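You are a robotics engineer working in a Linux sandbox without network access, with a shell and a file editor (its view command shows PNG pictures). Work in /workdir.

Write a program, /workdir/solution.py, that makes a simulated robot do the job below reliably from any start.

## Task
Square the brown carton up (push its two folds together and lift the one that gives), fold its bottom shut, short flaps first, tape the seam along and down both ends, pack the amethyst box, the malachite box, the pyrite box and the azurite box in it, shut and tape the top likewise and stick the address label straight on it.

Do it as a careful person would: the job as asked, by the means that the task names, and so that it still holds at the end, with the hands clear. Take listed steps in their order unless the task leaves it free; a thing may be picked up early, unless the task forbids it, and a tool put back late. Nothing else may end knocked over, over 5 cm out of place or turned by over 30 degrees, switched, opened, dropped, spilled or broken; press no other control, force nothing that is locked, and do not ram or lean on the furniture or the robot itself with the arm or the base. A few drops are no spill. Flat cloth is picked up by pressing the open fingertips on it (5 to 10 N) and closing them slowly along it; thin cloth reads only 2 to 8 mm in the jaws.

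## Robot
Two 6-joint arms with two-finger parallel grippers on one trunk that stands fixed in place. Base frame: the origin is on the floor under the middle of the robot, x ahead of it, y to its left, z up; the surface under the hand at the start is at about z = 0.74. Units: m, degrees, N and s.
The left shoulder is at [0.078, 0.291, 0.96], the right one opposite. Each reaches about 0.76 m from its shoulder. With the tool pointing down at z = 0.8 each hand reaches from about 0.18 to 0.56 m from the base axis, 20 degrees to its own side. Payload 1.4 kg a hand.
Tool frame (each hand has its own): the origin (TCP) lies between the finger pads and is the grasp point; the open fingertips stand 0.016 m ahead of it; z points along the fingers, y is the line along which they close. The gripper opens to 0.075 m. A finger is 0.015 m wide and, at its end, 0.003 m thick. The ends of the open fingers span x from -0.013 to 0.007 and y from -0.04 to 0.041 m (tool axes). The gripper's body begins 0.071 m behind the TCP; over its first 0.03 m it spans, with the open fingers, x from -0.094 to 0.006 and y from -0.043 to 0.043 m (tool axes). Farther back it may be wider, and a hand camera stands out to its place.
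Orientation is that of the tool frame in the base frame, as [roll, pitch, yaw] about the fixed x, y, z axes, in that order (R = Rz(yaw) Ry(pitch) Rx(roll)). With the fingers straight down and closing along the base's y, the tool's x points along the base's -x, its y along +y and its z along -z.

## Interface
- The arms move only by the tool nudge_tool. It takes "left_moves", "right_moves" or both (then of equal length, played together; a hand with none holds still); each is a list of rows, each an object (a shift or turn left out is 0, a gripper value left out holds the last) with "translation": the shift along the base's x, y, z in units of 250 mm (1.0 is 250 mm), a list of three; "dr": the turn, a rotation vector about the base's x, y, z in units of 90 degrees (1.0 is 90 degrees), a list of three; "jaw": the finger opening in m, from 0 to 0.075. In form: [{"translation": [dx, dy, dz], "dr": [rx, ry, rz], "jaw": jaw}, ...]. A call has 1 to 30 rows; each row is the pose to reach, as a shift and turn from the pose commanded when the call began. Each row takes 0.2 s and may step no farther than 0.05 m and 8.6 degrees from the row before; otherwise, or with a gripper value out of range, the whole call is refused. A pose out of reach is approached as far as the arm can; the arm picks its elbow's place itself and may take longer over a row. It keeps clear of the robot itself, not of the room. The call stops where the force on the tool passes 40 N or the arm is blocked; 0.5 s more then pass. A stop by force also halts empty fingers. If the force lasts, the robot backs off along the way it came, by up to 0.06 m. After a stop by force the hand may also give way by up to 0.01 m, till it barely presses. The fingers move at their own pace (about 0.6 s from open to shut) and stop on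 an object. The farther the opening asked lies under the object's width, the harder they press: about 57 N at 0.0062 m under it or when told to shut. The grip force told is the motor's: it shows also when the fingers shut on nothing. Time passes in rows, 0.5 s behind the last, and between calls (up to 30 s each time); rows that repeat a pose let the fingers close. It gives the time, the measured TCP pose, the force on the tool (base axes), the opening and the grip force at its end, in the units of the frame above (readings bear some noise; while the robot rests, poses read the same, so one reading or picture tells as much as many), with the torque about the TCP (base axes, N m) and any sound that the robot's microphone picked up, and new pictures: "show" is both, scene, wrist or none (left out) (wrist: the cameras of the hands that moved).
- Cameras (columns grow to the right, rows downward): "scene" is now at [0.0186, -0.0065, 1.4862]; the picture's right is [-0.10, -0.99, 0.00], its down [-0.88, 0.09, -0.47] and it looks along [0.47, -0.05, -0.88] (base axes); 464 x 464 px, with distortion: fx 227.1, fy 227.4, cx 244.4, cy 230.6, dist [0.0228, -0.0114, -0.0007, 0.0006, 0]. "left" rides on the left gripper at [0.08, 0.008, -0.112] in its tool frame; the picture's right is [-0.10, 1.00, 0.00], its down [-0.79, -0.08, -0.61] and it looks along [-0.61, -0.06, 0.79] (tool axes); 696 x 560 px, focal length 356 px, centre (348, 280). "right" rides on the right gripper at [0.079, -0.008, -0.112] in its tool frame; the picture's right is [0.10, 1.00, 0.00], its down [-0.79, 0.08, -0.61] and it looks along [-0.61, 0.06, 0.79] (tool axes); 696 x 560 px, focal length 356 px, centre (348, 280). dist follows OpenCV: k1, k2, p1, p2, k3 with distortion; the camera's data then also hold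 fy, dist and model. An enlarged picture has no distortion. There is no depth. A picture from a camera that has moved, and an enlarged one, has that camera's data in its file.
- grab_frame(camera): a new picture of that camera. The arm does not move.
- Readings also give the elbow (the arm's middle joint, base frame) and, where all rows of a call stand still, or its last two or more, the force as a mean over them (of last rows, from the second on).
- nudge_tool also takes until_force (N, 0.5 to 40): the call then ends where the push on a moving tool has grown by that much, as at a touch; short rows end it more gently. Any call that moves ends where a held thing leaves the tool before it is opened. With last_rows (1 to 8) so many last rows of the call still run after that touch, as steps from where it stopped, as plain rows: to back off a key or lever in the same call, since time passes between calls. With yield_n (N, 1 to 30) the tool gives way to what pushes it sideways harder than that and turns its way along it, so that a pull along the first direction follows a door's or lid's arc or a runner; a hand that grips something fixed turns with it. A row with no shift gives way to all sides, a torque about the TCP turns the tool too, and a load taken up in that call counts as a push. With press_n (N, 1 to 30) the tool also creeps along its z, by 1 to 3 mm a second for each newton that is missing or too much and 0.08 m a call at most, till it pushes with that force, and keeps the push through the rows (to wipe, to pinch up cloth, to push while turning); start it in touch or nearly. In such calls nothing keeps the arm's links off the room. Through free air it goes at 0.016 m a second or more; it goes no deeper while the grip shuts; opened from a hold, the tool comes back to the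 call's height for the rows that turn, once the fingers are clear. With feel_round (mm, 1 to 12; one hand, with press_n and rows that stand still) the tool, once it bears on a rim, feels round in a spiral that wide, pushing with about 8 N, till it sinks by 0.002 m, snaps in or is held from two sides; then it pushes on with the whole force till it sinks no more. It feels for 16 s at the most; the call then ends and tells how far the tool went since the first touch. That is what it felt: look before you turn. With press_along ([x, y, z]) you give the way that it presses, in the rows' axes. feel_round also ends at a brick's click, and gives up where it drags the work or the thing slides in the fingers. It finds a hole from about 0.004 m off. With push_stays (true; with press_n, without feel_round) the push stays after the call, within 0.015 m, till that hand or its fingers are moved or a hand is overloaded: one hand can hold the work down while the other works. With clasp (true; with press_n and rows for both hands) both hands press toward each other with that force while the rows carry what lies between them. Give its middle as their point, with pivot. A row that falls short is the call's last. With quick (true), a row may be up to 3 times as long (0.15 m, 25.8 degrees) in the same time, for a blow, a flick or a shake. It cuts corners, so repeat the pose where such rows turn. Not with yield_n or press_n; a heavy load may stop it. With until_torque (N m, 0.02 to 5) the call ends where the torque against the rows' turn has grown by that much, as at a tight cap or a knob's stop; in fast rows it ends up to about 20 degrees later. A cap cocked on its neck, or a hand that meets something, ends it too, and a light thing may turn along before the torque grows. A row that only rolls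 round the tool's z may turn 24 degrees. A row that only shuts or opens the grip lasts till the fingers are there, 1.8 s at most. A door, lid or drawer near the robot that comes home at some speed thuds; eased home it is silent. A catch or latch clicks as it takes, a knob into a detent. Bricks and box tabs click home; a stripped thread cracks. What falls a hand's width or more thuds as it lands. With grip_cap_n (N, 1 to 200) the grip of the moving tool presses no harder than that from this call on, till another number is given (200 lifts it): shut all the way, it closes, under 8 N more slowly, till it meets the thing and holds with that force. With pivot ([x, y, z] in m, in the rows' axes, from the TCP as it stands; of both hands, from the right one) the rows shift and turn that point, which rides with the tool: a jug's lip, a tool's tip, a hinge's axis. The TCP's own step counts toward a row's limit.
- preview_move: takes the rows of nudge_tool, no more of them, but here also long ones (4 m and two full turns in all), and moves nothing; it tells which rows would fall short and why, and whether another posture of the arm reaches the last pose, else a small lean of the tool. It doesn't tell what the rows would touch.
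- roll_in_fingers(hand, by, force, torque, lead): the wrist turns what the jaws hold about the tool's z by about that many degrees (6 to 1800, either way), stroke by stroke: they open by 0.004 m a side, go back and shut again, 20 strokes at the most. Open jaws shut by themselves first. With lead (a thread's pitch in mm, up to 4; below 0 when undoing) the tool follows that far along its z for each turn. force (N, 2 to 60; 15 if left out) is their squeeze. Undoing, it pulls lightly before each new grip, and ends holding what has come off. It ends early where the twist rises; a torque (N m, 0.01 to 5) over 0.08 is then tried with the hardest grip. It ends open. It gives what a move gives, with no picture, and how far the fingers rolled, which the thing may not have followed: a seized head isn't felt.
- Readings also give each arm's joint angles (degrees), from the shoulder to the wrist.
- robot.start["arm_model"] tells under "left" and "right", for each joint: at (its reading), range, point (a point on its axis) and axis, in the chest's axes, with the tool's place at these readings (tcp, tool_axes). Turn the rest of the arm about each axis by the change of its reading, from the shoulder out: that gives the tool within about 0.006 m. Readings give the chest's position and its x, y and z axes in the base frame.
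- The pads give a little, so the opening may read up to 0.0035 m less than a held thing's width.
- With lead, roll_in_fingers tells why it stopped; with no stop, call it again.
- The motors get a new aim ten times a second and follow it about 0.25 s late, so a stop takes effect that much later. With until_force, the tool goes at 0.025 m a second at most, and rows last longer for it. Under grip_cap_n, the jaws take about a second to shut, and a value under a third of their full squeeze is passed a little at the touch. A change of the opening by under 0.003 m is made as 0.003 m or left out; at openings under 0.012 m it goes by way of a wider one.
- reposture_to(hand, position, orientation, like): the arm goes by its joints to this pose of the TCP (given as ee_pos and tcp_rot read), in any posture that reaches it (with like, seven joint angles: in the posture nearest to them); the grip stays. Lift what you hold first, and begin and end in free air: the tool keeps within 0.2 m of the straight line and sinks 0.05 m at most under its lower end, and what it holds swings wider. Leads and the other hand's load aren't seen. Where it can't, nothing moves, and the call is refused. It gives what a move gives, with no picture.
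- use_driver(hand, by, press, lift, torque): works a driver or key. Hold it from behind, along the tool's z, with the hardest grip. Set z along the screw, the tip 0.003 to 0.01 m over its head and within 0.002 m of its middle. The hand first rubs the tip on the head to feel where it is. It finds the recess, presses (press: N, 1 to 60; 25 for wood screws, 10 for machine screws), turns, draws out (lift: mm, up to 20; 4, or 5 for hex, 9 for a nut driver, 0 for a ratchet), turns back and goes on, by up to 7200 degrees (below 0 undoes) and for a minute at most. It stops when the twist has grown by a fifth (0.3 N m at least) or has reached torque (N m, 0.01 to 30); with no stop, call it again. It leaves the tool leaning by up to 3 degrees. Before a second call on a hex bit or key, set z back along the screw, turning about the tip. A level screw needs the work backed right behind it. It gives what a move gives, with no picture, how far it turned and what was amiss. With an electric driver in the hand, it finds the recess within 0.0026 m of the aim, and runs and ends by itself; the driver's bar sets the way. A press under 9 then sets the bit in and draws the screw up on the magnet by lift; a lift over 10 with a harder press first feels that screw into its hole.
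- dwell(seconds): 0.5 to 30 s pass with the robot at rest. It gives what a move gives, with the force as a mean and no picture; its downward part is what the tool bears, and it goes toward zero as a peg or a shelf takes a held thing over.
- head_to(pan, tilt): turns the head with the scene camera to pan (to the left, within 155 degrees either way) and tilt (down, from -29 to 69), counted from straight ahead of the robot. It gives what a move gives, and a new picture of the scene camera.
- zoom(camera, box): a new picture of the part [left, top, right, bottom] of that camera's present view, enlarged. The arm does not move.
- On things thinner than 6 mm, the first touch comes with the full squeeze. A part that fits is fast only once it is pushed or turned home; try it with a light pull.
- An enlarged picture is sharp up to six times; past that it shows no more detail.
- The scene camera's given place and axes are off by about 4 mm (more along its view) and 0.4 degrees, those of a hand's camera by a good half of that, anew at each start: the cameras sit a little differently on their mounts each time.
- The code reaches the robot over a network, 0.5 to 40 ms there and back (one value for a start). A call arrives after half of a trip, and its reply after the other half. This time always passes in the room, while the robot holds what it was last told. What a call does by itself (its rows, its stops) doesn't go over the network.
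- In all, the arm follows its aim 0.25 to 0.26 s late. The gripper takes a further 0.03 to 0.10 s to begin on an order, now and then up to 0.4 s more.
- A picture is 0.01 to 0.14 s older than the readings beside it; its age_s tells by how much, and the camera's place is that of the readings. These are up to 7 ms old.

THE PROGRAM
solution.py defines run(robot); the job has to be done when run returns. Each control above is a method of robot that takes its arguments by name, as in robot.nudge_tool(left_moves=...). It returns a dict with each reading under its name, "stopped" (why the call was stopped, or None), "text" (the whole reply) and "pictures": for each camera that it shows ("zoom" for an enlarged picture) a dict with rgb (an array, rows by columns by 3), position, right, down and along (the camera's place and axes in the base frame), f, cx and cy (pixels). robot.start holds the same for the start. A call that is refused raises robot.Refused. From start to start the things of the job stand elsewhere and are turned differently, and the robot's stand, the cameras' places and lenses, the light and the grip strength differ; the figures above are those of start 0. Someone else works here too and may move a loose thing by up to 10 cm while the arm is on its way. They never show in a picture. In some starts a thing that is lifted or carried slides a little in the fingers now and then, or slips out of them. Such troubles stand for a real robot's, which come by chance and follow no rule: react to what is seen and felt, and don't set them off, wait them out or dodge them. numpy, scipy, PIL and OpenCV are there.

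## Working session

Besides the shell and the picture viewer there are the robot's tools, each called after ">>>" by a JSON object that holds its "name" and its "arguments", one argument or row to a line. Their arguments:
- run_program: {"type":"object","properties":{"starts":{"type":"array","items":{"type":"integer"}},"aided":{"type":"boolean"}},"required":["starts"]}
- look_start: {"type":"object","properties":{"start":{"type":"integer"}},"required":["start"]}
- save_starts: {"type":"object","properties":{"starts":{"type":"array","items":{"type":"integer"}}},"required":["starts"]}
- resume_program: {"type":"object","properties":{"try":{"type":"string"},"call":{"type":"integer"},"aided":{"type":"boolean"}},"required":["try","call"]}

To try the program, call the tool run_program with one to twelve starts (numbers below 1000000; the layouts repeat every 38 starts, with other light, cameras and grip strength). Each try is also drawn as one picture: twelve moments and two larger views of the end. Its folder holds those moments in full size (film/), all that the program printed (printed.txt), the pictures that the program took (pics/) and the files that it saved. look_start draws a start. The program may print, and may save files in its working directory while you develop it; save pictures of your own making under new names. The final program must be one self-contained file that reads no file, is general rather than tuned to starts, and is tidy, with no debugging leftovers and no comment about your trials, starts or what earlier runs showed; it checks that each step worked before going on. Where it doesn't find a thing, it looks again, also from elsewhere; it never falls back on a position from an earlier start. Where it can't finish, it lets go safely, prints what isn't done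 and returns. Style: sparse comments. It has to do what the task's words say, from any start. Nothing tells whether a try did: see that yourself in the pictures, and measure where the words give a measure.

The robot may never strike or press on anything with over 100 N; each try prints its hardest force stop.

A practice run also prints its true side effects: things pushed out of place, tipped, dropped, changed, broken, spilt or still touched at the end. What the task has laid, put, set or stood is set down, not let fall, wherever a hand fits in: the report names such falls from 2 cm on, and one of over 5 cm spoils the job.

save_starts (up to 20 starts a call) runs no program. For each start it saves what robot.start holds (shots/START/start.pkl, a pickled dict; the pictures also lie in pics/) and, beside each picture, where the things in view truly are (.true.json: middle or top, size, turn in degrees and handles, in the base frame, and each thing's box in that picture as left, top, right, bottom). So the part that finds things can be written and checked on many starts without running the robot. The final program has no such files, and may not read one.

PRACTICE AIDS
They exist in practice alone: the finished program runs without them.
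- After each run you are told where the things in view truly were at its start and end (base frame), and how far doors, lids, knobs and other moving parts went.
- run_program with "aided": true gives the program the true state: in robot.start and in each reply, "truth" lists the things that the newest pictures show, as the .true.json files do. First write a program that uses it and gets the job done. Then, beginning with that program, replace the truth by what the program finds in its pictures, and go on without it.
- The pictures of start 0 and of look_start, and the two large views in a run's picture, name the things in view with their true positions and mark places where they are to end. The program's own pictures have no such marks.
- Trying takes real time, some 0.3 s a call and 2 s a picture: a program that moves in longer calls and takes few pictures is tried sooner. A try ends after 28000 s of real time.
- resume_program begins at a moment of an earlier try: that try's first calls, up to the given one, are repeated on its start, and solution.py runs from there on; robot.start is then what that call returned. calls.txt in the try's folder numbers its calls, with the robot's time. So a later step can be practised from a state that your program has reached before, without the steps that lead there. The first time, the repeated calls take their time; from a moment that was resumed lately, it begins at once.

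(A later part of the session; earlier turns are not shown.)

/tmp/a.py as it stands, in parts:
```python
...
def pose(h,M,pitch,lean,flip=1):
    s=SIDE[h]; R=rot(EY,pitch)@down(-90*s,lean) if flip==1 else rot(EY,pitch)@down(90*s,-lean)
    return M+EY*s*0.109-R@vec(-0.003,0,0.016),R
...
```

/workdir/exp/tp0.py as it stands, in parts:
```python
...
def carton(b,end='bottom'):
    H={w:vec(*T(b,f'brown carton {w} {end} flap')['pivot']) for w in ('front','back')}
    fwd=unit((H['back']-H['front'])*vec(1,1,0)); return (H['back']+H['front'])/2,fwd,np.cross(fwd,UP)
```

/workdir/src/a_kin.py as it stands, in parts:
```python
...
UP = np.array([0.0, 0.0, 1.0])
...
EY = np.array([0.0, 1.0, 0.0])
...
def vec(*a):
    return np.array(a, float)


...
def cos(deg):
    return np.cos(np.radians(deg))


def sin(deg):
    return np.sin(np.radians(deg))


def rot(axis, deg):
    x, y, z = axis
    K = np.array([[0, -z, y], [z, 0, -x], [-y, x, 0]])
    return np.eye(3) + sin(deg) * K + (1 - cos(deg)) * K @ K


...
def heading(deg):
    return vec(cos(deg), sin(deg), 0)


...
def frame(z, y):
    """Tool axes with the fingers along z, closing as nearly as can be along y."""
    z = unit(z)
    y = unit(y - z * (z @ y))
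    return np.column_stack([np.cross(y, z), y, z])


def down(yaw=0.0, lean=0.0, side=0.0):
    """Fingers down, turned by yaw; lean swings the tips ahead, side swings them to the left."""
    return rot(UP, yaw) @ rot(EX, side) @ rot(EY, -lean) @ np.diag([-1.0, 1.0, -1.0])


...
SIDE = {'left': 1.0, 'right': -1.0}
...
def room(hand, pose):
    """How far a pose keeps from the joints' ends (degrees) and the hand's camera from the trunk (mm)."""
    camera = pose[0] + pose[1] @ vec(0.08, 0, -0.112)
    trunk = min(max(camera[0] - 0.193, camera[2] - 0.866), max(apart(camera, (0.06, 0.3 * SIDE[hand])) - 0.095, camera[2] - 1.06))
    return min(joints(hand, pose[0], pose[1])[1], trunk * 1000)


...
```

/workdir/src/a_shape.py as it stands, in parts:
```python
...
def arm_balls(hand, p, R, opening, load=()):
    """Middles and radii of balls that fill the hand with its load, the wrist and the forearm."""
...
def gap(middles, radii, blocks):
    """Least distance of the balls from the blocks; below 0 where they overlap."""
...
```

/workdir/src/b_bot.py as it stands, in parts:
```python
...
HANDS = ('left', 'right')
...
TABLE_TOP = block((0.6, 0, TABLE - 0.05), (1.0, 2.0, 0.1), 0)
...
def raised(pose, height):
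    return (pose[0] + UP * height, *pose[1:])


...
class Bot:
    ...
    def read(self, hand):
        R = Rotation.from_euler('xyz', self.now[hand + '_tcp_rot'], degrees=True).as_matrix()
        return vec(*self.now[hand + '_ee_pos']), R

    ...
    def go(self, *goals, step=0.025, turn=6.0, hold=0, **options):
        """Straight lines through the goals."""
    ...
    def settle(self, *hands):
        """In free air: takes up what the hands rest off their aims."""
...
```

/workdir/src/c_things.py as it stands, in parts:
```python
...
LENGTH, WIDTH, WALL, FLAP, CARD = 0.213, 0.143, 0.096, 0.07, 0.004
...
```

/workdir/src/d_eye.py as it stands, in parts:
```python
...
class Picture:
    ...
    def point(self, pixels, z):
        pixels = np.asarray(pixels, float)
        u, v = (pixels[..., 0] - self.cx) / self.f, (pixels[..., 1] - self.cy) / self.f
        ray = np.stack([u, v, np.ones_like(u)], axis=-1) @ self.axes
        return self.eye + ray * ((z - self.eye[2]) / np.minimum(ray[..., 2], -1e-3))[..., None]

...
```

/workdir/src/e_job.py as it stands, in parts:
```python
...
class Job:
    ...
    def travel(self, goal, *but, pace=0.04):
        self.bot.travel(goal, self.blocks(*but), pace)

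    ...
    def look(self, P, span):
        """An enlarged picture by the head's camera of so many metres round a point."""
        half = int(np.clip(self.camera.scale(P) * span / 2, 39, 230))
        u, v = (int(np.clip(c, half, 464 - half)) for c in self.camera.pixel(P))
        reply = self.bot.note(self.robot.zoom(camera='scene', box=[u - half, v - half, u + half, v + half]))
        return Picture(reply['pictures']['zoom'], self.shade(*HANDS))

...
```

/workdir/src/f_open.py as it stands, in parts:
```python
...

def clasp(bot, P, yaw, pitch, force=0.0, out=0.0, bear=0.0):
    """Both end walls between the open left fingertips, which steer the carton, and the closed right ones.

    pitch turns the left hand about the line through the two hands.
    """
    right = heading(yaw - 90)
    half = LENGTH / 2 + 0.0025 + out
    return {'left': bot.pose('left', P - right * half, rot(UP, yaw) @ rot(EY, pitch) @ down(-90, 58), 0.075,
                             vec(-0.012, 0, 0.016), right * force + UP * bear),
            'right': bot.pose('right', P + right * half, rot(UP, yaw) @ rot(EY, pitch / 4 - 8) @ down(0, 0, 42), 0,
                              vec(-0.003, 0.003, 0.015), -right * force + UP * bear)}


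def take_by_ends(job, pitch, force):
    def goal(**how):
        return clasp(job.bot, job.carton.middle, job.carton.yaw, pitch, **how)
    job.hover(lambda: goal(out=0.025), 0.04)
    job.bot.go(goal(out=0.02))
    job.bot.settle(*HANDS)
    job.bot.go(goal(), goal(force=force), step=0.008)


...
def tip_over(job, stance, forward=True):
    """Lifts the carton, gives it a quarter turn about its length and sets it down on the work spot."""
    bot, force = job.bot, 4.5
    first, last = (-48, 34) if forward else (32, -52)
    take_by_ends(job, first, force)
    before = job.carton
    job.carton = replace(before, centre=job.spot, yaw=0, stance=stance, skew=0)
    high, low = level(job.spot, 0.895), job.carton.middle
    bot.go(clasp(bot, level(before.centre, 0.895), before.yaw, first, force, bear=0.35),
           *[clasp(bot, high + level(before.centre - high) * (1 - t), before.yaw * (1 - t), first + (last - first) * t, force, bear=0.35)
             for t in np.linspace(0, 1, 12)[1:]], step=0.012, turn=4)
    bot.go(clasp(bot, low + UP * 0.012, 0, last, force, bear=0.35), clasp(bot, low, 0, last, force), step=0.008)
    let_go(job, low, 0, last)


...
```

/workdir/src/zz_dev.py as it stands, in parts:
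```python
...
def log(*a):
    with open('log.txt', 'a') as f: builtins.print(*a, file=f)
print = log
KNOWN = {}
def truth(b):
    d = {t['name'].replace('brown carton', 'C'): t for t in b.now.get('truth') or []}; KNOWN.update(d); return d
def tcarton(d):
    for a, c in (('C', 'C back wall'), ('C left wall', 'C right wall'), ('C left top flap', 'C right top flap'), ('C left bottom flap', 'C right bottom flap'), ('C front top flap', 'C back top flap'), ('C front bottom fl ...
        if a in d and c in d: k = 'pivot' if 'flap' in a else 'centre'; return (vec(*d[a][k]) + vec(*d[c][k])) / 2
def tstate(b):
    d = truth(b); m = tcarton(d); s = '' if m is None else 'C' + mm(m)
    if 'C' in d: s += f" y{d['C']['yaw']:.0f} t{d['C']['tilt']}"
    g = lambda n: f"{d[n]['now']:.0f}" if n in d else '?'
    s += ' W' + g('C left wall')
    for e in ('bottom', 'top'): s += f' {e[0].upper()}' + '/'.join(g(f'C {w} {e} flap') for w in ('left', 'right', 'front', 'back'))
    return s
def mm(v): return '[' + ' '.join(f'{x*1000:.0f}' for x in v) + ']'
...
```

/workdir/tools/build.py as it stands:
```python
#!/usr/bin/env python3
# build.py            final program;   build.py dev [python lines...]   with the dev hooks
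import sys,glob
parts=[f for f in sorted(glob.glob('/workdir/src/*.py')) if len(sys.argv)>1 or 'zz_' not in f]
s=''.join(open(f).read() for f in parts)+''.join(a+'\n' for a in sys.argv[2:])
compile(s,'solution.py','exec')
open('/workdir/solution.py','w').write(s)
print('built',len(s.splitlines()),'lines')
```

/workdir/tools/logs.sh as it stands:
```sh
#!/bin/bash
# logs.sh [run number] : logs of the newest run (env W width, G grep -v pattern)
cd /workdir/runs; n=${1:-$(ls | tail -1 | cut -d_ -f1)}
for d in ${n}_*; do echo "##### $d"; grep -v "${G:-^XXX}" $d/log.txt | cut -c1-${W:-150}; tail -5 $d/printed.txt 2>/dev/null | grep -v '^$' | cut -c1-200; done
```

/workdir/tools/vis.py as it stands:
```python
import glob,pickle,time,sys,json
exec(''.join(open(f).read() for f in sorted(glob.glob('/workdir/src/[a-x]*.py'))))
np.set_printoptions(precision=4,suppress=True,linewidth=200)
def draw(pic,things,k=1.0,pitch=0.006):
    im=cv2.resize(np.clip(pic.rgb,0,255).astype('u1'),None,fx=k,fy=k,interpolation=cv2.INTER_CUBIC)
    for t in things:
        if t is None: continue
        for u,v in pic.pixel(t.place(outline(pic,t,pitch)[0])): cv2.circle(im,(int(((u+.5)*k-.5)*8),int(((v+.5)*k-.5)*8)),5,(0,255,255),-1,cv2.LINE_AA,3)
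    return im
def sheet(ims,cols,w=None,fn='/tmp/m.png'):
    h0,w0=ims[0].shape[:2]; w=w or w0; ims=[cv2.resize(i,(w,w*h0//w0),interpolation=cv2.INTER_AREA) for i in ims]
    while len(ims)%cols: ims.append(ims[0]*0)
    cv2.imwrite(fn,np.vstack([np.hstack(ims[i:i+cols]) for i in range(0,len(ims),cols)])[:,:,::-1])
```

View /workdir/start0/pics/000_scene.png

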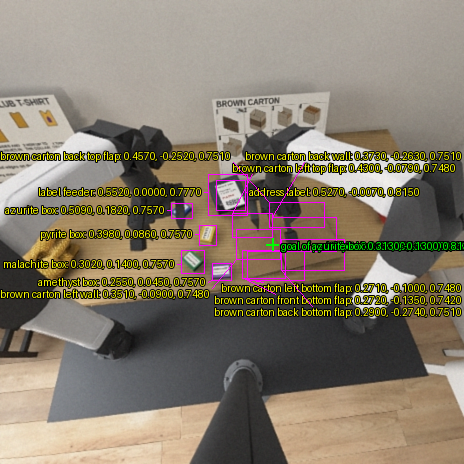

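```bash
cd /workdir && cat > /tmp/r.py <<'E'
exec(open('/workdir/tools/vis.py').read())
class B(Bot):
    def __init__(s): s.offset={h:np.zeros(3) for h in HANDS}; s.load={h:() for h in HANDS}
b=B()
for lean in (58,66,72):
  print('lean',lean)
  for (x,y) in ((0.34,0),(0.37,-0.07),(0.40,-0.11),(0.44,-0.07),(0.34,-0.14),(0.42,-0.17),(0.47,-0.05)):
    row=[]
    for z in (0.8135,0.895):
      for pitch in (-52,-48,-30,0,34):
        P=vec(x,y,z); right=heading(-90); half=LENGTH/2+0.0025
        r=min(room('left',b.pose('left',P-right*(half+o),rot(EY,pitch)@down(-90,lean),0.075,vec(-0.012,0,0.016),right*f)) for o,f in ((0,4.5),(0.03,0)))
        g=gap(*arm_balls('left',*b.pose('left',P-right*half,rot(EY,pitch)@down(-90,lean),0.075,vec(-0.012,0,0.016))[:2],0.075),[TABLE_TOP])
        row.append(f'{r:4.0f}/{g*1000:<3.0f}')
    print((x,y),*row)
E
python3 /tmp/r.py; W=170 tools/logs.sh 057 | tail -40
```

```text
lean 58
(0.34, 0)   -3/33     6/35    16/43    28/41    23/42     6/115    9/117   22/124   28/123   11/123
(0.37, -0.07)    5/33    11/35    24/43    33/41    21/42    15/115   17/117   29/124   33/123   21/123
(0.4, -0.11)   13/33    19/35    34/43    36/41    22/42    25/115   27/117   38/124   36/123   22/123
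(0.44, -0.07)   20/33    26/35    40/43    31/41    21/42    31/115   33/117   40/124   31/123    8/123
(0.34, -0.14)    3/33     9/35    24/43    41/41    24/42    17/115   19/117   28/124   41/123   24/123
(0.42, -0.17)   20/33    26/35    45/43    40/41    23/42    37/115   38/117   49/124   40/123   23/123
(0.47, -0.05)   27/33    33/35    37/43    30/41     7/42    37/115   39/117   37/124   30/123   -7/123
lean 66
(0.34, 0)   -3/28     6/30    17/24    20/20    16/25     8/109   10/112   21/105   20/101   13/106
(0.37, -0.07)   -0/28     6/30    25/24    26/20    16/25    16/109   18/112   28/105   26/101   16/106
(0.4, -0.11)    8/28    13/30    34/24    28/20    17/25    26/109   27/112   36/105   28/101   17/106
(0.44, -0.07)   17/28    22/30    31/24    24/20    15/25    32/109   34/112   31/105   24/101   15/106
(0.34, -0.14)   -4/28     1/30    22/24    34/20    20/25    17/109   18/112   26/105   34/101   20/106
(0.42, -0.17)   15/28    19/30    37/24    33/20    20/25    32/109   36/112   44/105   33/101   20/106
(0.47, -0.05)   24/28    30/30    28/24    22/20    15/25    30/109   30/112   28/105   22/101    3/106
lean 72
(0.34, 0)   -2/22     5/19    16/10    14/4     11/12    10/103   12/101   16/91    14/85    11/93 
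(0.37, -0.07)   -3/22     1/19    23/10    20/4     12/12    18/103   19/101   26/91    20/85    12/93 
(0.4, -0.11)    4/22     8/19    26/10    23/4     14/12    24/103   28/101   31/91    23/85    14/93 
(0.44, -0.07)   14/22    18/19    24/10    19/4     11/12    27/103   26/101   24/91    19/85    11/93 
(0.34, -0.14)   -9/22    -5/19    12/10    29/4     17/12    15/103   18/101   24/91    29/85    17/93 
(0.42, -0.17)   10/22    14/19    29/10    28/4     17/12    27/103   31/101   38/91    28/85    17/93 
(0.47, -0.05)   22/22    22/19    21/10    17/4     11/12    23/103   22/101   21/91    17/85    11/93 
##### 057_start4
resumed /workdir/runs/056_start4/ck_02.pkl
== 2 stand_up t=57.8
  63 see see_carton<hover<take_by_ends<stand_ [408 -123] y1 s0 sc0.58 err[-2 -0] C[414 -126 814] y-90 t0 W92 B-0/0/?/0 T-0/0/?/0
closed-45 l[377 -14 816] e[2 21 -17] r[379 -232 815] e[6 -13 -5] C[414 -126 814] y-90 t0 W92 B-
   up l[375 -13 841] e[-0 23 -24] r[377 -231 842] e[4 -13 -8] C[412 -124 833] y-90 t10 W90 B
   3 s l[375 -13 841] e[-0 23 -24] r[378 -231 842] e[4 -13 -8] C[412 -124 833] y-90 t10 W90 B
closed-45mid l[410 -14 818] e[2 21 -14] r[415 -231 814] e[8 -14 -5] C[415 -126 814] y-90 t0 W90 B-
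   up l[409 -13 841] e[1 22 -23] r[413 -231 843] e[5 -14 -8] C[414 -125 839] y-90 t1 W88 B-
   3 s l[409 -13 841] e[1 22 -23] r[413 -231 843] e[5 -14 -8] C[414 -125 839] y-90 t1 W88 B-
closed-5 l[411 -12 815] e[-1 19 -11] r[414 -231 815] e[6 -14 -5] C[416 -125 814] y-89 t0 W88 B0
   up l[411 -12 838] e[-1 20 -20] r[413 -230 843] e[4 -14 -7] C[416 -124 838] y-89 t2 W88 B0
   3 s l[411 -12 838] e[-1 20 -19] r[413 -230 843] e[4 -14 -7] C[416 -124 839] y-89 t2 W88 B0
closed-back l[412 -9 810] e[1 15 -11] r[414 -229 815] e[5 -13 -5] C[417 -124 814] y-89 t0 W88 B0
   up l[417 -13 843] e[5 12 -10] r[412 -228 843] e[2 -13 -8] C[416 -123 828] y-90 t8 W76 B0
   3 s l[416 -13 843] e[5 11 -10] r[411 -227 843] e[2 -12 -7] C[416 -122 828] y-90 t8 W73 B0
open75 l[414 -8 810] e[3 11 -8] r[419 -227 816] e[8 -14 -4] C[419 -121 814] y-88 t0 W87 B0
   up l[415 -7 834] e[4 12 -15] r[418 -227 843] e[6 -15 -8] C[419 -121 839] y-88 t1 W87 B0
   3 s l[415 -7 834] e[3 12 -15] r[418 -227 843] e[6 -15 -8] C[419 -121 839] y-88 t1 W87 B0
open58 l[417 -6 811] e[6 16 -13] r[416 -225 815] e[5 -13 -4] C[420 -119 814] y-88 t0 W88 B0
   up l[420 -7 844] e[7 15 -12] r[416 -225 843] e[4 -14 -8] C[420 -120 828] y-88 t8 W82 B0
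   3 s l[420 -8 844] e[7 15 -13] r[416 -225 843] e[5 -14 -8] C[420 -120 828] y-88 t8 W81 B0
end 138.8 C[421 -120 814] y-87 t0 W87 B0/-0/?/0 T0/-0/?/0
```

```bash
cd /workdir && cat > /tmp/r.py <<'E'
exec(open('/workdir/tools/vis.py').read())
class B(Bot):
    def __init__(s): s.offset={h:np.zeros(3) for h in HANDS}; s.load={h:() for h in HANDS}
b=B()
ps=(-15,0,15,30,45,60,75,90,105)
print(ps)
for h in HANDS:
 s=SIDE[h]
 for al in (20,35,50):
  print(h,'alpha',al)
  for (x,y) in ((0.34,0),(0.37,-0.07),(0.44,-0.07),(0.34,-0.14),(0.42,-0.17)):
    row=[]
    for z in (0.80,0.895):
      for pitch in ps:
        P=vec(x,y,z); right=heading(-90)*s; half=LENGTH/2+0.0025
        R=rot(EY,pitch)@frame(vec(sin(al),-s*cos(al),0),-UP*s)
        po=b.pose(h,P-right*half,R,0.06,vec(0.006,0,0.016))
        r=room(h,po)
        g=gap(*arm_balls(h,*po[:2],0.06),[TABLE_TOP])
        row.append(f'{r:3.0f}'+(f'/{g*1000:<3.0f}' if z<0.85 else ''))
    print((x,y),*row)
E
python3 /tmp/r.py
```

```text
(-15, 0, 15, 30, 45, 60, 75, 90, 105)
left alpha 20
(0.34, 0) -50/-7  -35/-6  -17/-11   3/-15  18/-14  18/-12  18/-8   18/-1   18/-8  -38 -19   2  19  18  18  18  18  18
(0.37, -0.07) -35/-7  -25/-6  -14/-11  -1/-15   9/-14   3/-12  -2/-8   -6/-1  -10/-8  -23 -11   2  15   9   3  -2  -6 -10
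(0.44, -0.07) -20/-7   -9/-6    3/-11  15/-15  12/-14   7/-12   2/-8   -1/-1   -4/-8  -10   3  16  17  12   7   2  -1  -4
(0.34, -0.14) -33/-7  -25/-6  -17/-11  -8/-15  -0/-14 -10/-12 -19/-8  -28/-1  -38/-8  -21 -11  -1   9  -0 -10 -19 -28 -38
(0.42, -0.17) -14/-7   -6/-6    2/-11  10/-15   0/-14  -9/-12 -18/-8  -27/-1  -36/-8   -4   5  14  10   0  -9 -18 -27 -36
left alpha 35
(0.34, 0) -62/-17 -48/-6  -30/-4   -7/-1   20/5    24/14   23/23   23/32   24/23  -53 -33  -6  13  18  24  23  23  24
(0.37, -0.07) -48/-13 -36/-6  -21/-4   -3/-1   12/5     8/14    5/23    3/32    3/23  -37 -21  -1  17  12   8   5   3   3
(0.44, -0.07) -32/-14 -19/-6   -4/-4   14/-1   14/5    11/14    8/23    7/32    7/23  -22  -6  12  18  14  11   8   7   7
(0.34, -0.14) -45/-12 -34/-6  -22/-4   -7/-1    2/5    -5/14  -11/23  -16/32  -19/23  -34 -19  -2  10   2  -5 -11 -16 -19
(0.42, -0.17) -25/-12 -14/-6   -1/-4   11/-1    4/5    -3/14   -9/23  -14/32  -17/23  -15  -2  13  11   4  -3  -9 -14 -17
left alpha 50
(0.34, 0) -73/-28 -62/-6  -44/3   -16/12   12/24   19/37   18/45   19/53   19/45  -69 -49 -13   5  13  19  18  19  19
(0.37, -0.07) -57/-26 -45/-6  -27/3    -3/12   10/24    6/37    4/45    4/53    5/45  -49 -29  -2  15  10   6   4   4   5
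(0.44, -0.07) -41/-26 -27/-6   -9/3    13/12   13/24   10/37    8/45    8/53    9/45  -32 -13  11  17  13  10   8   8   9
(0.34, -0.14) -52/-26 -40/-6  -22/3    -1/12    0/24   -5/37   -9/45  -11/53  -11/45  -44 -24   1   8   0  -5  -9 -11 -11
(0.42, -0.17) -33/-26 -19/-6   -2/3    10/12    3/24   -3/37   -7/45   -9/53   -9/45  -24  -6  15  10   3  -3  -7  -9  -9
right alpha 20
(0.34, 0) -50/-7  -35/-6  -17/-11   3/-15  18/-14  18/-12  18/-8   18/-1   18/-8  -38 -19   2  19  18  18  18  18  18
(0.37, -0.07) -62/-33 -25/-6    6/-11   9/-15  12/-14  15/-12  18/-8   21/-1   24/-8  -54 -11   6   9  12  15  18  21  19
(0.44, -0.07) -39/-24  -9/-6    8/-11  10/-15  13/-14  15/-12  18/-8   20/-1   22/-8  -31   2   8  10  13  15  18  20  11
(0.34, -0.14) -145/-61 -173/-38   7/-25  12/-15  17/-14  22/-12  26/-8   24/-10  17/-14 -138 -164   7  12  17  20  16  11   5
(0.42, -0.17) -119/-64 -152/-38   6/-22  11/-15  16/-14  19/-12  13/-8    7/-9   -1/-13 -116 -146  -2  10  11   8   3  -3 -10
right alpha 35
(0.34, 0) -62/-17 -48/-6  -30/-4   -7/-1   20/5    24/14   23/23   23/32   24/23  -53 -33  -6  13  18  24  23  23  24
(0.37, -0.07) -61/-28 -38/-6   -8/-4   23/-1   26/5    29/14   32/23   34/32   37/23  -52 -22  15  23  26  29  32  34  23
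(0.44, -0.07) -42/-25 -20/-6    6/-4   25/-1   27/5    29/14   32/23   34/32   28/23  -33  -7  23  25  27  29  32  32  15
(0.34, -0.14) -95/-67 -38/-6    7/-4   15/-1   22/5    29/14   35/23   39/32   27/23  -91 -23   7  15  22  29  33  22  12
(0.42, -0.17) -67/-59 -17/-6    9/-4   15/-1   22/5    28/14   34/23   25/32   11/23  -62  -4   9  15  22  28  24  11  -2
right alpha 50
(0.34, 0) -73/-28 -62/-6  -44/3   -16/12   12/24   19/37   18/45   19/53   19/45  -69 -49 -13   5  13  19  18  19  19
(0.37, -0.07) -69/-33 -52/-6  -27/3     7/12   20/24   29/37   37/45   36/53   35/45  -63 -37   3  13  23  34  37  36  22
(0.44, -0.07) -50/-32 -32/-6   -7/3    22/12   34/24   35/37   35/45   35/53   29/45  -42 -17  14  29  34  35  35  33  13
(0.34, -0.14) -82/-51 -53/-6   -7/3    17/12   23/24   32/37   42/45   48/53   32/45  -79 -38   9  17  27  37  42  28  15
(0.42, -0.17) -58/-47 -29/-6   11/3    27/12   34/24   40/37   46/45   35/53   18/45  -52 -14  22  27  34  40  36  19   3
```

```bash
cd /workdir && cat > /tmp/r.py <<'E'
exec(open('/workdir/tools/vis.py').read())
class B(Bot):
    def __init__(s): s.offset={h:np.zeros(3) for h in HANDS}; s.load={h:() for h in HANDS}
b=B()
ps=(25,35,45,60,90,105,115,125,135)
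print(ps)
h='right'; s=-1
for al,tw in ((40,0),(50,0),(60,0)):
  print(h,'alpha',al)
  for (x,y) in ((0.34,0),(0.37,-0.07),(0.44,-0.07),(0.34,-0.14),(0.42,-0.17),(0.47,-0.05)):
    row=[]
    for z in (0.79,0.895):
      for pitch in ps:
        P=vec(x,y,z); right=heading(-90)*s; half=LENGTH/2+0.0025
        R=rot(EY,pitch)@frame(vec(sin(al),-s*cos(al),0),-UP*s)
        po=b.pose(h,P-right*half,R,0.06,vec(0.006,0,0.016))
        r=min(room(h,po),room(h,b.pose(h,P-right*(half+0.03),R,0.06,vec(0.006,0,0.016))))
        g=gap(*arm_balls(h,*po[:2],0.06),[TABLE_TOP])
        row.append(f'{r:3.0f}'+(f'/{g*1000:<3.0f}' if z<0.85 else ''))
    print((x,y),*row)
print('left closed')
for (x,y) in ((0.34,0),(0.37,-0.07),(0.44,-0.07),(0.34,-0.14),(0.42,-0.17),(0.47,-0.05)):
    row=[]
    for z in (0.79,0.895):
      for lean in (-10,0,10,20,30):
        P=vec(x,y,z)+EY*0.109
        row.append(f"{room('left',b.pose('left',P,down(0,lean,-42),0)):3.0f}")
    print((x,y),*row)
E
python3 /tmp/r.py
```

```text
(25, 35, 45, 60, 90, 105, 115, 125, 135)
right alpha 40
(0.34, 0) -21/-9   -3/-4   16/1    22/12   22/33   22/24   23/16   23/8    20/1     8  11  16  22  22  22  23  13   4
(0.37, -0.07)   5/-9   25/-4   28/1    32/12   39/33   35/24   25/16   14/8     5/1    18  22  28  32  32  17   8  -1  -9
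(0.44, -0.07)  19/-9   27/-4   29/1    33/12   39/33   25/24   12/16    0/8   -12/1    25  27  29  33  26   9  -2 -13 -24
(0.34, -0.14)  14/-9   20/-4   25/1    32/12   38/33   26/24   17/16    9/8     1/1    14  20  25  32  19   8   1  -6 -12
(0.42, -0.17)  15/-9   20/-4   25/1    32/12   24/33    9/24   -1/16  -12/8   -24/1    15  20  25  32   8  -5 -14 -24 -33
(0.47, -0.05)  20/-9   30/-4   32/1    34/12   35/33   23/24    9/16   -6/8   -23/1    29  30  32  34  27   8  -5 -18 -33
right alpha 50
(0.34, 0) -28/-1   -7/6    12/14   19/27   19/43   19/35   20/29   21/23   15/14    2   7  13  19  19  19  20   9  -1
(0.37, -0.07)  -7/-1   16/6    20/14   29/27   36/43   35/35   25/29   14/23    3/14   11  16  23  34  33  18   7  -2 -12
(0.44, -0.07)  10/-1   30/6    34/14   35/27   35/43   26/35   12/29   -2/23  -17/14   27  32  34  35  28   9  -3 -16 -30
(0.34, -0.14)  15/-1   19/6    23/14   32/27   44/43   30/35   20/29   10/23    1/14   14  20  27  37  23  11   2  -6 -14
(0.42, -0.17)  22/-1   27/6    32/14   40/27   32/43   14/35    2/29  -10/23  -26/14   22  27  32  40  14  -2 -13 -24 -38
(0.47, -0.05)  14/-1   30/6    30/14   31/27   31/43   23/35    8/29   -9/23  -31/14   30  30  30  31  28   7  -8 -24 -43
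right alpha 60
(0.34, 0) -35/6    -8/16    7/22   14/29   15/45   16/36   18/31   19/26   11/22   -2   4  12  14  15  16  16   5  -5
(0.37, -0.07) -18/6     8/16   14/22   24/29   31/45   30/36   24/31   12/26   -0/22    5  11  19  31  31  17   6  -5 -15
(0.44, -0.07)   3/6    25/16   30/22   30/29   30/45   26/36   11/31   -4/26  -24/22   21  27  30  30  28   8  -6 -20 -44
(0.34, -0.14)  -3/6    10/16   14/22   24/29   47/45   32/36   22/31   11/26    0/22    5  13  21  33  26  12   3  -6 -15
(0.42, -0.17)  19/6    29/16   34/22   45/29   37/45   18/36    5/31  -10/26  -29/22   24  31  39  48  18   0 -12 -26 -47
(0.47, -0.05)   9/6    27/16   27/22   27/29   27/45   22/36    5/31  -16/26  -32/22   27  27  27  27  27   4 -12 -36 -43
left closed
(0.34, 0)  45  47  39  26  12  34  47  48  37  27
(0.37, -0.07)  45  50  50  40  31  37  50  56  47  38
(0.44, -0.07)  41  49  54  57  47  23  44  54  60  53
(0.34, -0.14)  47  54  43  26  12  47  54  58  49  42
(0.42, -0.17)  47  53  61  65  56  32  51  61  68  62
(0.47, -0.05)  30  48  52  58  53  12  36  52  58  59
```

```bash
cd /workdir && python3 - <<'E'
import re
s=open('src/f_open.py').read()
a=s.index('def clasp('); b=s.index('def take_by_ends')
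s=s[:a]+'''def clasp(bot, P, yaw, pitch, force=0.0, out=0.0, bear=0.0):
    """Both end walls between the closed left fingertips and the open right ones, which steer the carton.

    pitch turns the right hand about the line through the two hands.
    """
    right = heading(yaw - 90)
    half = LENGTH / 2 + 0.0025 + out
    return {'left': bot.pose('left', P - right * half, rot(UP, yaw) @ rot(EY, pitch / 3) @ down(0, 0, -42), 0,
                             vec(-0.003, -0.003, 0.015), right * force + UP * bear),
            'right': bot.pose('right', P + right * half, rot(UP, yaw) @ rot(EY, pitch) @ down(-90, -42), 0.056,
                              vec(0.006, 0, 0.016), -right * force + UP * bear)}


'''+s[b:]
s=s.replace("first, last = (-48, 34) if forward else (32, -52)","first, last = (-60, 22) if forward else (20, -62)")
open('src/f_open.py','w').write(s)
E
cat > /tmp/r.py <<'E'
exec(open('/workdir/tools/vis.py').read())
s=-1
print(rot(EY,90)@frame(vec(sin(48),-s*cos(48),0),-UP*s)); print(down(-90,-42))
E
python3 /tmp/r.py; python3 tools/build.py dev
```

```text
[[-0.      1.      0.    ]
 [ 0.7431  0.      0.6691]
 [ 0.6691  0.     -0.7431]]
[[-0.      1.     -0.    ]
 [ 0.7431  0.      0.6691]
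 [ 0.6691  0.     -0.7431]]
built 1293 lines
```

>>> {"name": "resume_program", "arguments": {
  "try": "055_start4",
  "call": 31,
  "aided": true
}}

```text
start 4: the program ran to its end; ended at 82 s after 13 calls; force stops 0; side effects: none; picture: runs/058_start4/film.png
truly, at the start (base frame, m): brown carton middle [0.43, -0.035, 0.742], turned -90.0 degrees; amethyst box middle [0.335, 0.172, 0.757], turned -85.0 degrees; brown carton inside top [0.387, -0.035, 0.813], turned -90.0 degrees; malachite box middle [0.328, 0.37, 0.757], turned -53.0 degrees; pyrite box middle [0.577, 0.111, 0.757], turned 16.0 degrees; azurite box middle [0.462, 0.319, 0.757], turned -9.0 degrees; address label middle [0.56, 0.22, 0.815], turned -90.0 degrees; brown carton left bottom flap middle [0.35, 0.0, 0.748], turned to 0.0 degrees (shut 90.0, open 0.0); brown carton front bottom flap middle [0.346, -0.035, 0.742], turned to 0.0 degrees (shut 90.0, open 0.0); brown carton left wall middle [0.429, 0.0, 0.748], turned to 2.0 degrees (shut 90.0, open 0.0); brown carton back bottom flap middle [0.346, -0.175, 0.751], turned to 0.0 degrees (shut 90.0, open 0.0); brown carton back wall middle [0.43, -0.175, 0.751], turned to 178.0 degrees (shut 90.0, open 0.0); brown carton left top flap middle [0.509, 0.0, 0.748], turned to 0.0 degrees (shut 90.0, open 0.0); brown carton front top flap middle [0.513, -0.035, 0.742], turned to 0.0 degrees (shut 90.0, open 0.0); label feeder middle [0.586, 0.22, 0.777], turned -90.0 degrees; brown carton back top flap middle [0.513, -0.175, 0.751], turned to 0.0 degrees (shut 90.0, open 0.0)
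truly, at the end (base frame, m): brown carton middle [0.401, -0.113, 0.742], turned -91.0 degrees; amethyst box middle [0.335, 0.172, 0.757], turned -85.0 degrees; malachite box middle [0.328, 0.37, 0.757], turned -53.0 degrees; pyrite box middle [0.577, 0.111, 0.757], turned 16.0 degrees; azurite box middle [0.462, 0.319, 0.757], turned -9.0 degrees; address label middle [0.56, 0.22, 0.815], turned -90.0 degrees; brown carton back wall middle [0.4, -0.153, 0.88], turned to 106.6 degrees (shut 90.0, open 0.0); brown carton right wall middle [0.399, -0.24, 0.81], turned to 73.4 degrees (shut 90.0, open 0.0); brown carton back bottom flap middle [0.316, -0.152, 0.88], turned to 0.0 degrees (shut 90.0, open 0.0); brown carton right bottom flap middle [0.319, -0.239, 0.81], turned to 0.0 degrees (shut 90.0, open 0.0); brown carton back top flap middle [0.484, -0.154, 0.88], turned to 0.0 degrees (shut 90.0, open 0.0); brown carton right top flap middle [0.479, -0.241, 0.81], turned to 0.0 degrees (shut 90.0, open 0.0); brown carton left wall middle [0.402, -0.026, 0.811], turned to 73.4 degrees (shut 90.0, open 0.0); brown carton left bottom flap middle [0.322, -0.025, 0.811], turned to -0.0 degrees (shut 90.0, open 0.0); brown carton left top flap middle [0.482, -0.028, 0.811], turned to -0.0 degrees (shut 90.0, open 0.0); brown carton front bottom flap middle [0.317, -0.112, 0.742], turned to -0.0 degrees (shut 90.0, open 0.0)
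truly, parts that move: brown carton left bottom flap turns from 90 (shut) to 0 (open) degrees: 0 at the start, 0 to 0 on the way, -0 at the end; brown carton front bottom flap turns from 90 (shut) to 0 (open) degrees: 0 at the start, 0 to 0 on the way, -0 at the end; brown carton left wall turns from 90 (shut) to 0 (open) degrees: 2 at the start, 2 to 95.3 on the way, 73.4 at the end; brown carton back bottom flap turns from 90 (shut) to 0 (open) degrees: 0 at the start, 0 to 0 on the way, 0 at the end; brown carton back wall turns from 90 (shut) to 0 (open) degrees: 178 at the start, 84.7 to 178 on the way, 106.6 at the end; brown carton left top flap turns from 90 (shut) to 0 (open) degrees: 0 at the start, 0 to 0 on the way, -0 at the end; brown carton front top flap turns from 90 (shut) to 0 (open) degrees: 0 at the start, 0 to 0 on the way, 0 at the end; brown carton back top flap turns from 90 (shut) to 0 (open) degrees: 0 at the start, 0 to 0 on the way, 0 at the end
```

```bash
cd /workdir && W=170 tools/logs.sh; cut -c1-170 runs/058_start4/moves.txt
```

```text
##### 058_start4
resumed /workdir/runs/057_start4/ck_02.pkl
== 2 stand_up t=57.8
  63 see see_carton<hover<take_by_ends<tip_ov [409 -123] y1 s0 sc0.57 err[-2 -0] C[414 -126 814] y-90 t0 W92 B-0/0/?/0 T-0/0/?/0
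  78 see see_carton<stand_up<DO None sc0.11 err C[400 -133 811] y-91 t0 W73 B-0/0/-0/0 T-0/0/?/0
  78 see see_carton<see_carton<stand_up<DO None sc0.12 err C[400 -133 811] y-91 t0 W73 B-0/0/-0/0 T-0/0/?/0
  TROUBLE the carton is not as expected
FAILED Trouble('the carton is not as expected')
C[400 -133 811] y-91 t0 W73 B-0/0/-0/0 T-0/0/?/0
62 travel<travel<hover<take_by_en l[407 14 853] e[-2 3 1] w0 r[414 -269 851] e[1 -1 0] w56 C[414 -126 814] y-90 t0 W92 B-0/0/?/0 T-0/0/?/0 
63 settle<hover<take_by_ends<tip_ l[410 11 851] e[1 0 -1] w0 C[414 -126 814] y-90 t0 W92 B-0/0/?/0 T-0/0/?/0 
65 take_by_ends<tip_over<stand_up l[411 6 814] e[2 -2 2] w0 r[414 -260 813] e[-1 0 1] w56 C[414 -126 814] y-90 t0 W92 B-0/0/?/0 T-0/0/?/0 
65 settle<take_by_ends<tip_over<s l[407 7 811] e[-1 -2 -1] w0 C[414 -126 814] y-90 t0 W92 B-0/0/0/0 T-0/0/?/? 
67 take_by_ends<tip_over<stand_up l[406 -14 814] e[-1 15 -11] w0 r[412 -240 811] e[7 -11 -2] w56 C[414 -126 814] y-90 t0 W90 B-0/0/0/0 T-0/0/?/0 
74 tip_over<stand_up<DO l[369 27 902] e[-1 -1 -2] w0 r[368 -176 900] e[-0 0 2] w56 C[401 -110 814] y-91 t0 W92 B-0/0/-0/0 T-0/0/?/0 
75 tip_over<stand_up<DO l[369 27 865] e[-1 -1 -1] w0 r[372 -168 898] e[4 7 37] w55 C[401 -107 814] y-91 t0 W95 B-0/0/-0/0 T-0/0/?/0 
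77 let_go<tip_over<stand_up<DO l[369 65 853] e[-1 -2 -4] w0 r[372 -200 896] e[3 10 41] w55 C[400 -122 813] y-91 t0 W82 B-0/0/-0/0 T-0/0/?/0 
78 let_go<tip_over<stand_up<DO l[367 86 892] e[-2 -1 -5] w0 r[368 -230 896] e[-0 1 1] w56 C[400 -133 811] y-91 t0 W73 B-0/0/-0/0 T-0/0/?/0 
```

```bash
cd /workdir && cat > /tmp/x.py <<'E'
def cl(bot,P,yaw,L,Rr,force=0.0,out=0.0):
    right=heading(yaw-90); half=LENGTH/2+0.0025+out
    return {'left':bot.pose('left',P-right*half,rot(UP,yaw)@L[0],L[1],L[2],right*force),'right':bot.pose('right',P+right*half,rot(UP,yaw)@Rr[0],Rr[1],Rr[2],-right*force)}
def lc(side,lean=0): return down(0,lean,-side),0,vec(-0.003,-0.003,0.015)
def rc(side,lean=0): return down(0,lean,side),0,vec(-0.003,0.003,0.015)
def ro(al,p,j=0.056): return rot(EY,p)@down(-90,al-90),j,vec(0.006,0,0.016)
def test(job):
    b=job.bot
    for name,L,Rr in (('L42 R42',lc(42),rc(42)),('L42 ro48 p0',lc(42),ro(48,0)),('L42-20 ro35 p-30',lc(42,20),ro(35,-30)),('L35 ro20 p-20',lc(35),ro(20,-20)),('L55 ro60',lc(55),ro(60,0)),('L28 ro48 closed',lc(28),ro(48,0,0)),('L42 ro48 p-60',lc(42),ro(48,-60))):
        d=truth(b); P=tcarton(d)-KNOWN['cam']; P[2]=0.8135; yaw=job.carton.yaw
        job.travel({h:raised(p,0.03) for h,p in cl(b,P,yaw,L,Rr,out=0.03).items()})
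        b.go(cl(b,P,yaw,L,Rr,out=0.02)); b.settle(*HANDS); b.go(cl(b,P,yaw,L,Rr),cl(b,P,yaw,L,Rr,4.5),step=0.008)
        s=lambda t: log(f'{t:18s}',mm(b.point('left')),mm(b.point('right')),tstate(b)[:34])
        job.look(P,0.4); s(name)
        b.go(cl(b,P+UP*0.03,yaw,L,Rr,4.5),step=0.012); job.look(P,0.4); s('  up')
        b.go(cl(b,P,yaw,L,Rr,4.5),cl(b,P,yaw,L,Rr),cl(b,P,yaw,L,Rr,out=0.03),step=0.012)
        job.look(P,0.4)
STEPS=(survey,square_up,test)
E
python3 tools/build.py dev "$(cat /tmp/x.py)"
```

```text
built 1311 lines
```

>>> {"name": "resume_program", "arguments": {
  "try": "055_start4",
  "call": 31,
  "aided": true
}}

```text
start 4: the program ran to its end; ended at 123 s after 62 calls; force stops 0; side effects: swap gun is still touched; picture: runs/059_start4/film.png
truly, at the start (base frame, m): brown carton middle [0.43, -0.035, 0.742], turned -90.0 degrees; amethyst box middle [0.335, 0.172, 0.757], turned -85.0 degrees; brown carton inside top [0.387, -0.035, 0.813], turned -90.0 degrees; malachite box middle [0.328, 0.37, 0.757], turned -53.0 degrees; pyrite box middle [0.577, 0.111, 0.757], turned 16.0 degrees; azurite box middle [0.462, 0.319, 0.757], turned -9.0 degrees; address label middle [0.56, 0.22, 0.815], turned -90.0 degrees; brown carton left bottom flap middle [0.35, 0.0, 0.748], turned to 0.0 degrees (shut 90.0, open 0.0); brown carton front bottom flap middle [0.346, -0.035, 0.742], turned to 0.0 degrees (shut 90.0, open 0.0); brown carton left wall middle [0.429, 0.0, 0.748], turned to 2.0 degrees (shut 90.0, open 0.0); brown carton back bottom flap middle [0.346, -0.175, 0.751], turned to 0.0 degrees (shut 90.0, open 0.0); brown carton back wall middle [0.43, -0.175, 0.751], turned to 178.0 degrees (shut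 90.0, open 0.0); brown carton left top flap middle [0.509, 0.0, 0.748], turned to 0.0 degrees (shut 90.0, open 0.0); brown carton front top flap middle [0.513, -0.035, 0.742], turned to 0.0 degrees (shut 90.0, open 0.0); label feeder middle [0.586, 0.22, 0.777], turned -90.0 degrees; brown carton back top flap middle [0.513, -0.175, 0.751], turned to 0.0 degrees (shut 90.0, open 0.0)
truly, at the end (base frame, m): brown carton middle [0.399, -0.158, 0.742], turned -90.0 degrees; amethyst box middle [0.335, 0.172, 0.757], turned -85.0 degrees; malachite box middle [0.328, 0.37, 0.757], turned -53.0 degrees; azurite box middle [0.462, 0.319, 0.757], turned -9.0 degrees; address label middle [0.56, 0.22, 0.815], turned -90.0 degrees; brown carton left wall middle [0.399, -0.05, 0.814], turned to 90.6 degrees (shut 90.0, open 0.0); brown carton right wall middle [0.398, -0.264, 0.814], turned to 90.6 degrees (shut 90.0, open 0.0); brown carton left bottom flap middle [0.319, -0.05, 0.814], turned to -0.0 degrees (shut 90.0, open 0.0); brown carton right bottom flap middle [0.319, -0.263, 0.814], turned to 0.0 degrees (shut 90.0, open 0.0); brown carton right top flap middle [0.478, -0.264, 0.814], turned to 0.0 degrees (shut 90.0, open 0.0); brown carton left top flap middle [0.479, -0.051, 0.814], turned to 0.4 degrees (shut 90.0, open 0.0); red tape gun middle [0.468, -0.404, 0.769], turned 8.0 degrees; brown carton back wall middle [0.399, -0.156, 0.885], turned to 89.4 degrees (shut 90.0, open 0.0); brown carton back bottom flap middle [0.315, -0.156, 0.885], turned to 0.0 degrees (shut 90.0, open 0.0); brown carton front bottom flap middle [0.315, -0.157, 0.742], turned to 0.0 degrees (shut 90.0, open 0.0); brown carton back top flap middle [0.483, -0.156, 0.885],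 turned to 0.0 degrees (shut 90.0, open 0.0)
truly, parts that move: brown carton left bottom flap turns from 90 (shut) to 0 (open) degrees: 0 at the start, 0 to 0 on the way, -0 at the end; brown carton front bottom flap turns from 90 (shut) to 0 (open) degrees: 0 at the start, 0 to 0 on the way, 0 at the end; brown carton left wall turns from 90 (shut) to 0 (open) degrees: 2 at the start, 2 to 105.9 on the way, 90.6 at the end; brown carton back bottom flap turns from 90 (shut) to 0 (open) degrees: 0 at the start, 0 to 0 on the way, 0 at the end; brown carton back wall turns from 90 (shut) to 0 (open) degrees: 178 at the start, 74.1 to 178 on the way, 89.4 at the end; brown carton left top flap turns from 90 (shut) to 0 (open) degrees: 0 at the start, 0 to 0.4 on the way, 0.4 at the end; brown carton front top flap turns from 90 (shut) to 0 (open) degrees: 0 at the start, 0 to 0 on the way, 0 at the end; brown carton back top flap turns from 90 (shut) to 0 (open) degrees: 0 at the start, 0 to 0 on the way, 0 at the end
```

```bash
cd /workdir && W=170 tools/logs.sh
```

```text
##### 059_start4
resumed /workdir/runs/058_start4/ck_02.pkl
== 2 test t=57.8
L42 R42            [409 -14 811] [410 -232 812] C[414 -126 814] y-90 t0 W92 B-0/0/
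  up               [408 -14 834] [409 -232 839] C[414 -126 836] y-89 t1 W92 B-0/0/
L42 ro48 p0        [411 -14 812] [412 -239 806] C[416 -127 814] y-89 t0 W92 B-0/0/
  up               [411 -15 836] [409 -237 835] C[416 -127 826] W101 B-0/0/0/0 T-0
L42-20 ro35 p-30   [410 -26 814] [418 -252 811] C[415 -140 814] y-90 t0 W89 B-0/0/
  up               [406 -22 834] [413 -247 832] C[409 -136 824] y-91 t5 W96 B-0/0/
L35 ro20 p-20      [404 -28 814] [431 -247 833] C[410 -140 813] W98 B-0/0/0/0 T-0/
  up               [401 -26 836] [422 -244 834] C[403 -139 824] W106 B-0/0/0/0 T-0
L55 ro60           [399 -38 813] [401 -265 808] C[401 -152 814] y-89 t0 W91 B-0/0/
  up               [398 -37 837] [398 -264 837] C[401 -151 814] y-89 t0 W92 B-0/0/
L28 ro48 closed    [397 -38 813] [397 -263 806] C[401 -150 814] y-89 t0 W91 B-0/0/
  up               [396 -39 836] [394 -261 835] C[398 -151 825] W101 B-0/0/0/0 T-0
L42 ro48 p-60      [393 -45 812] [399 -272 810] C[399 -158 814] y-90 t0 W90 B-0/0/
  up               [394 -45 834] [399 -271 838] C[399 -158 824] y-90 t6 W96 B-0/0/
end 123.3 C[399 -157 814] y-90 t0 W91 B-0/0/0/0 T0/0/?/?
```

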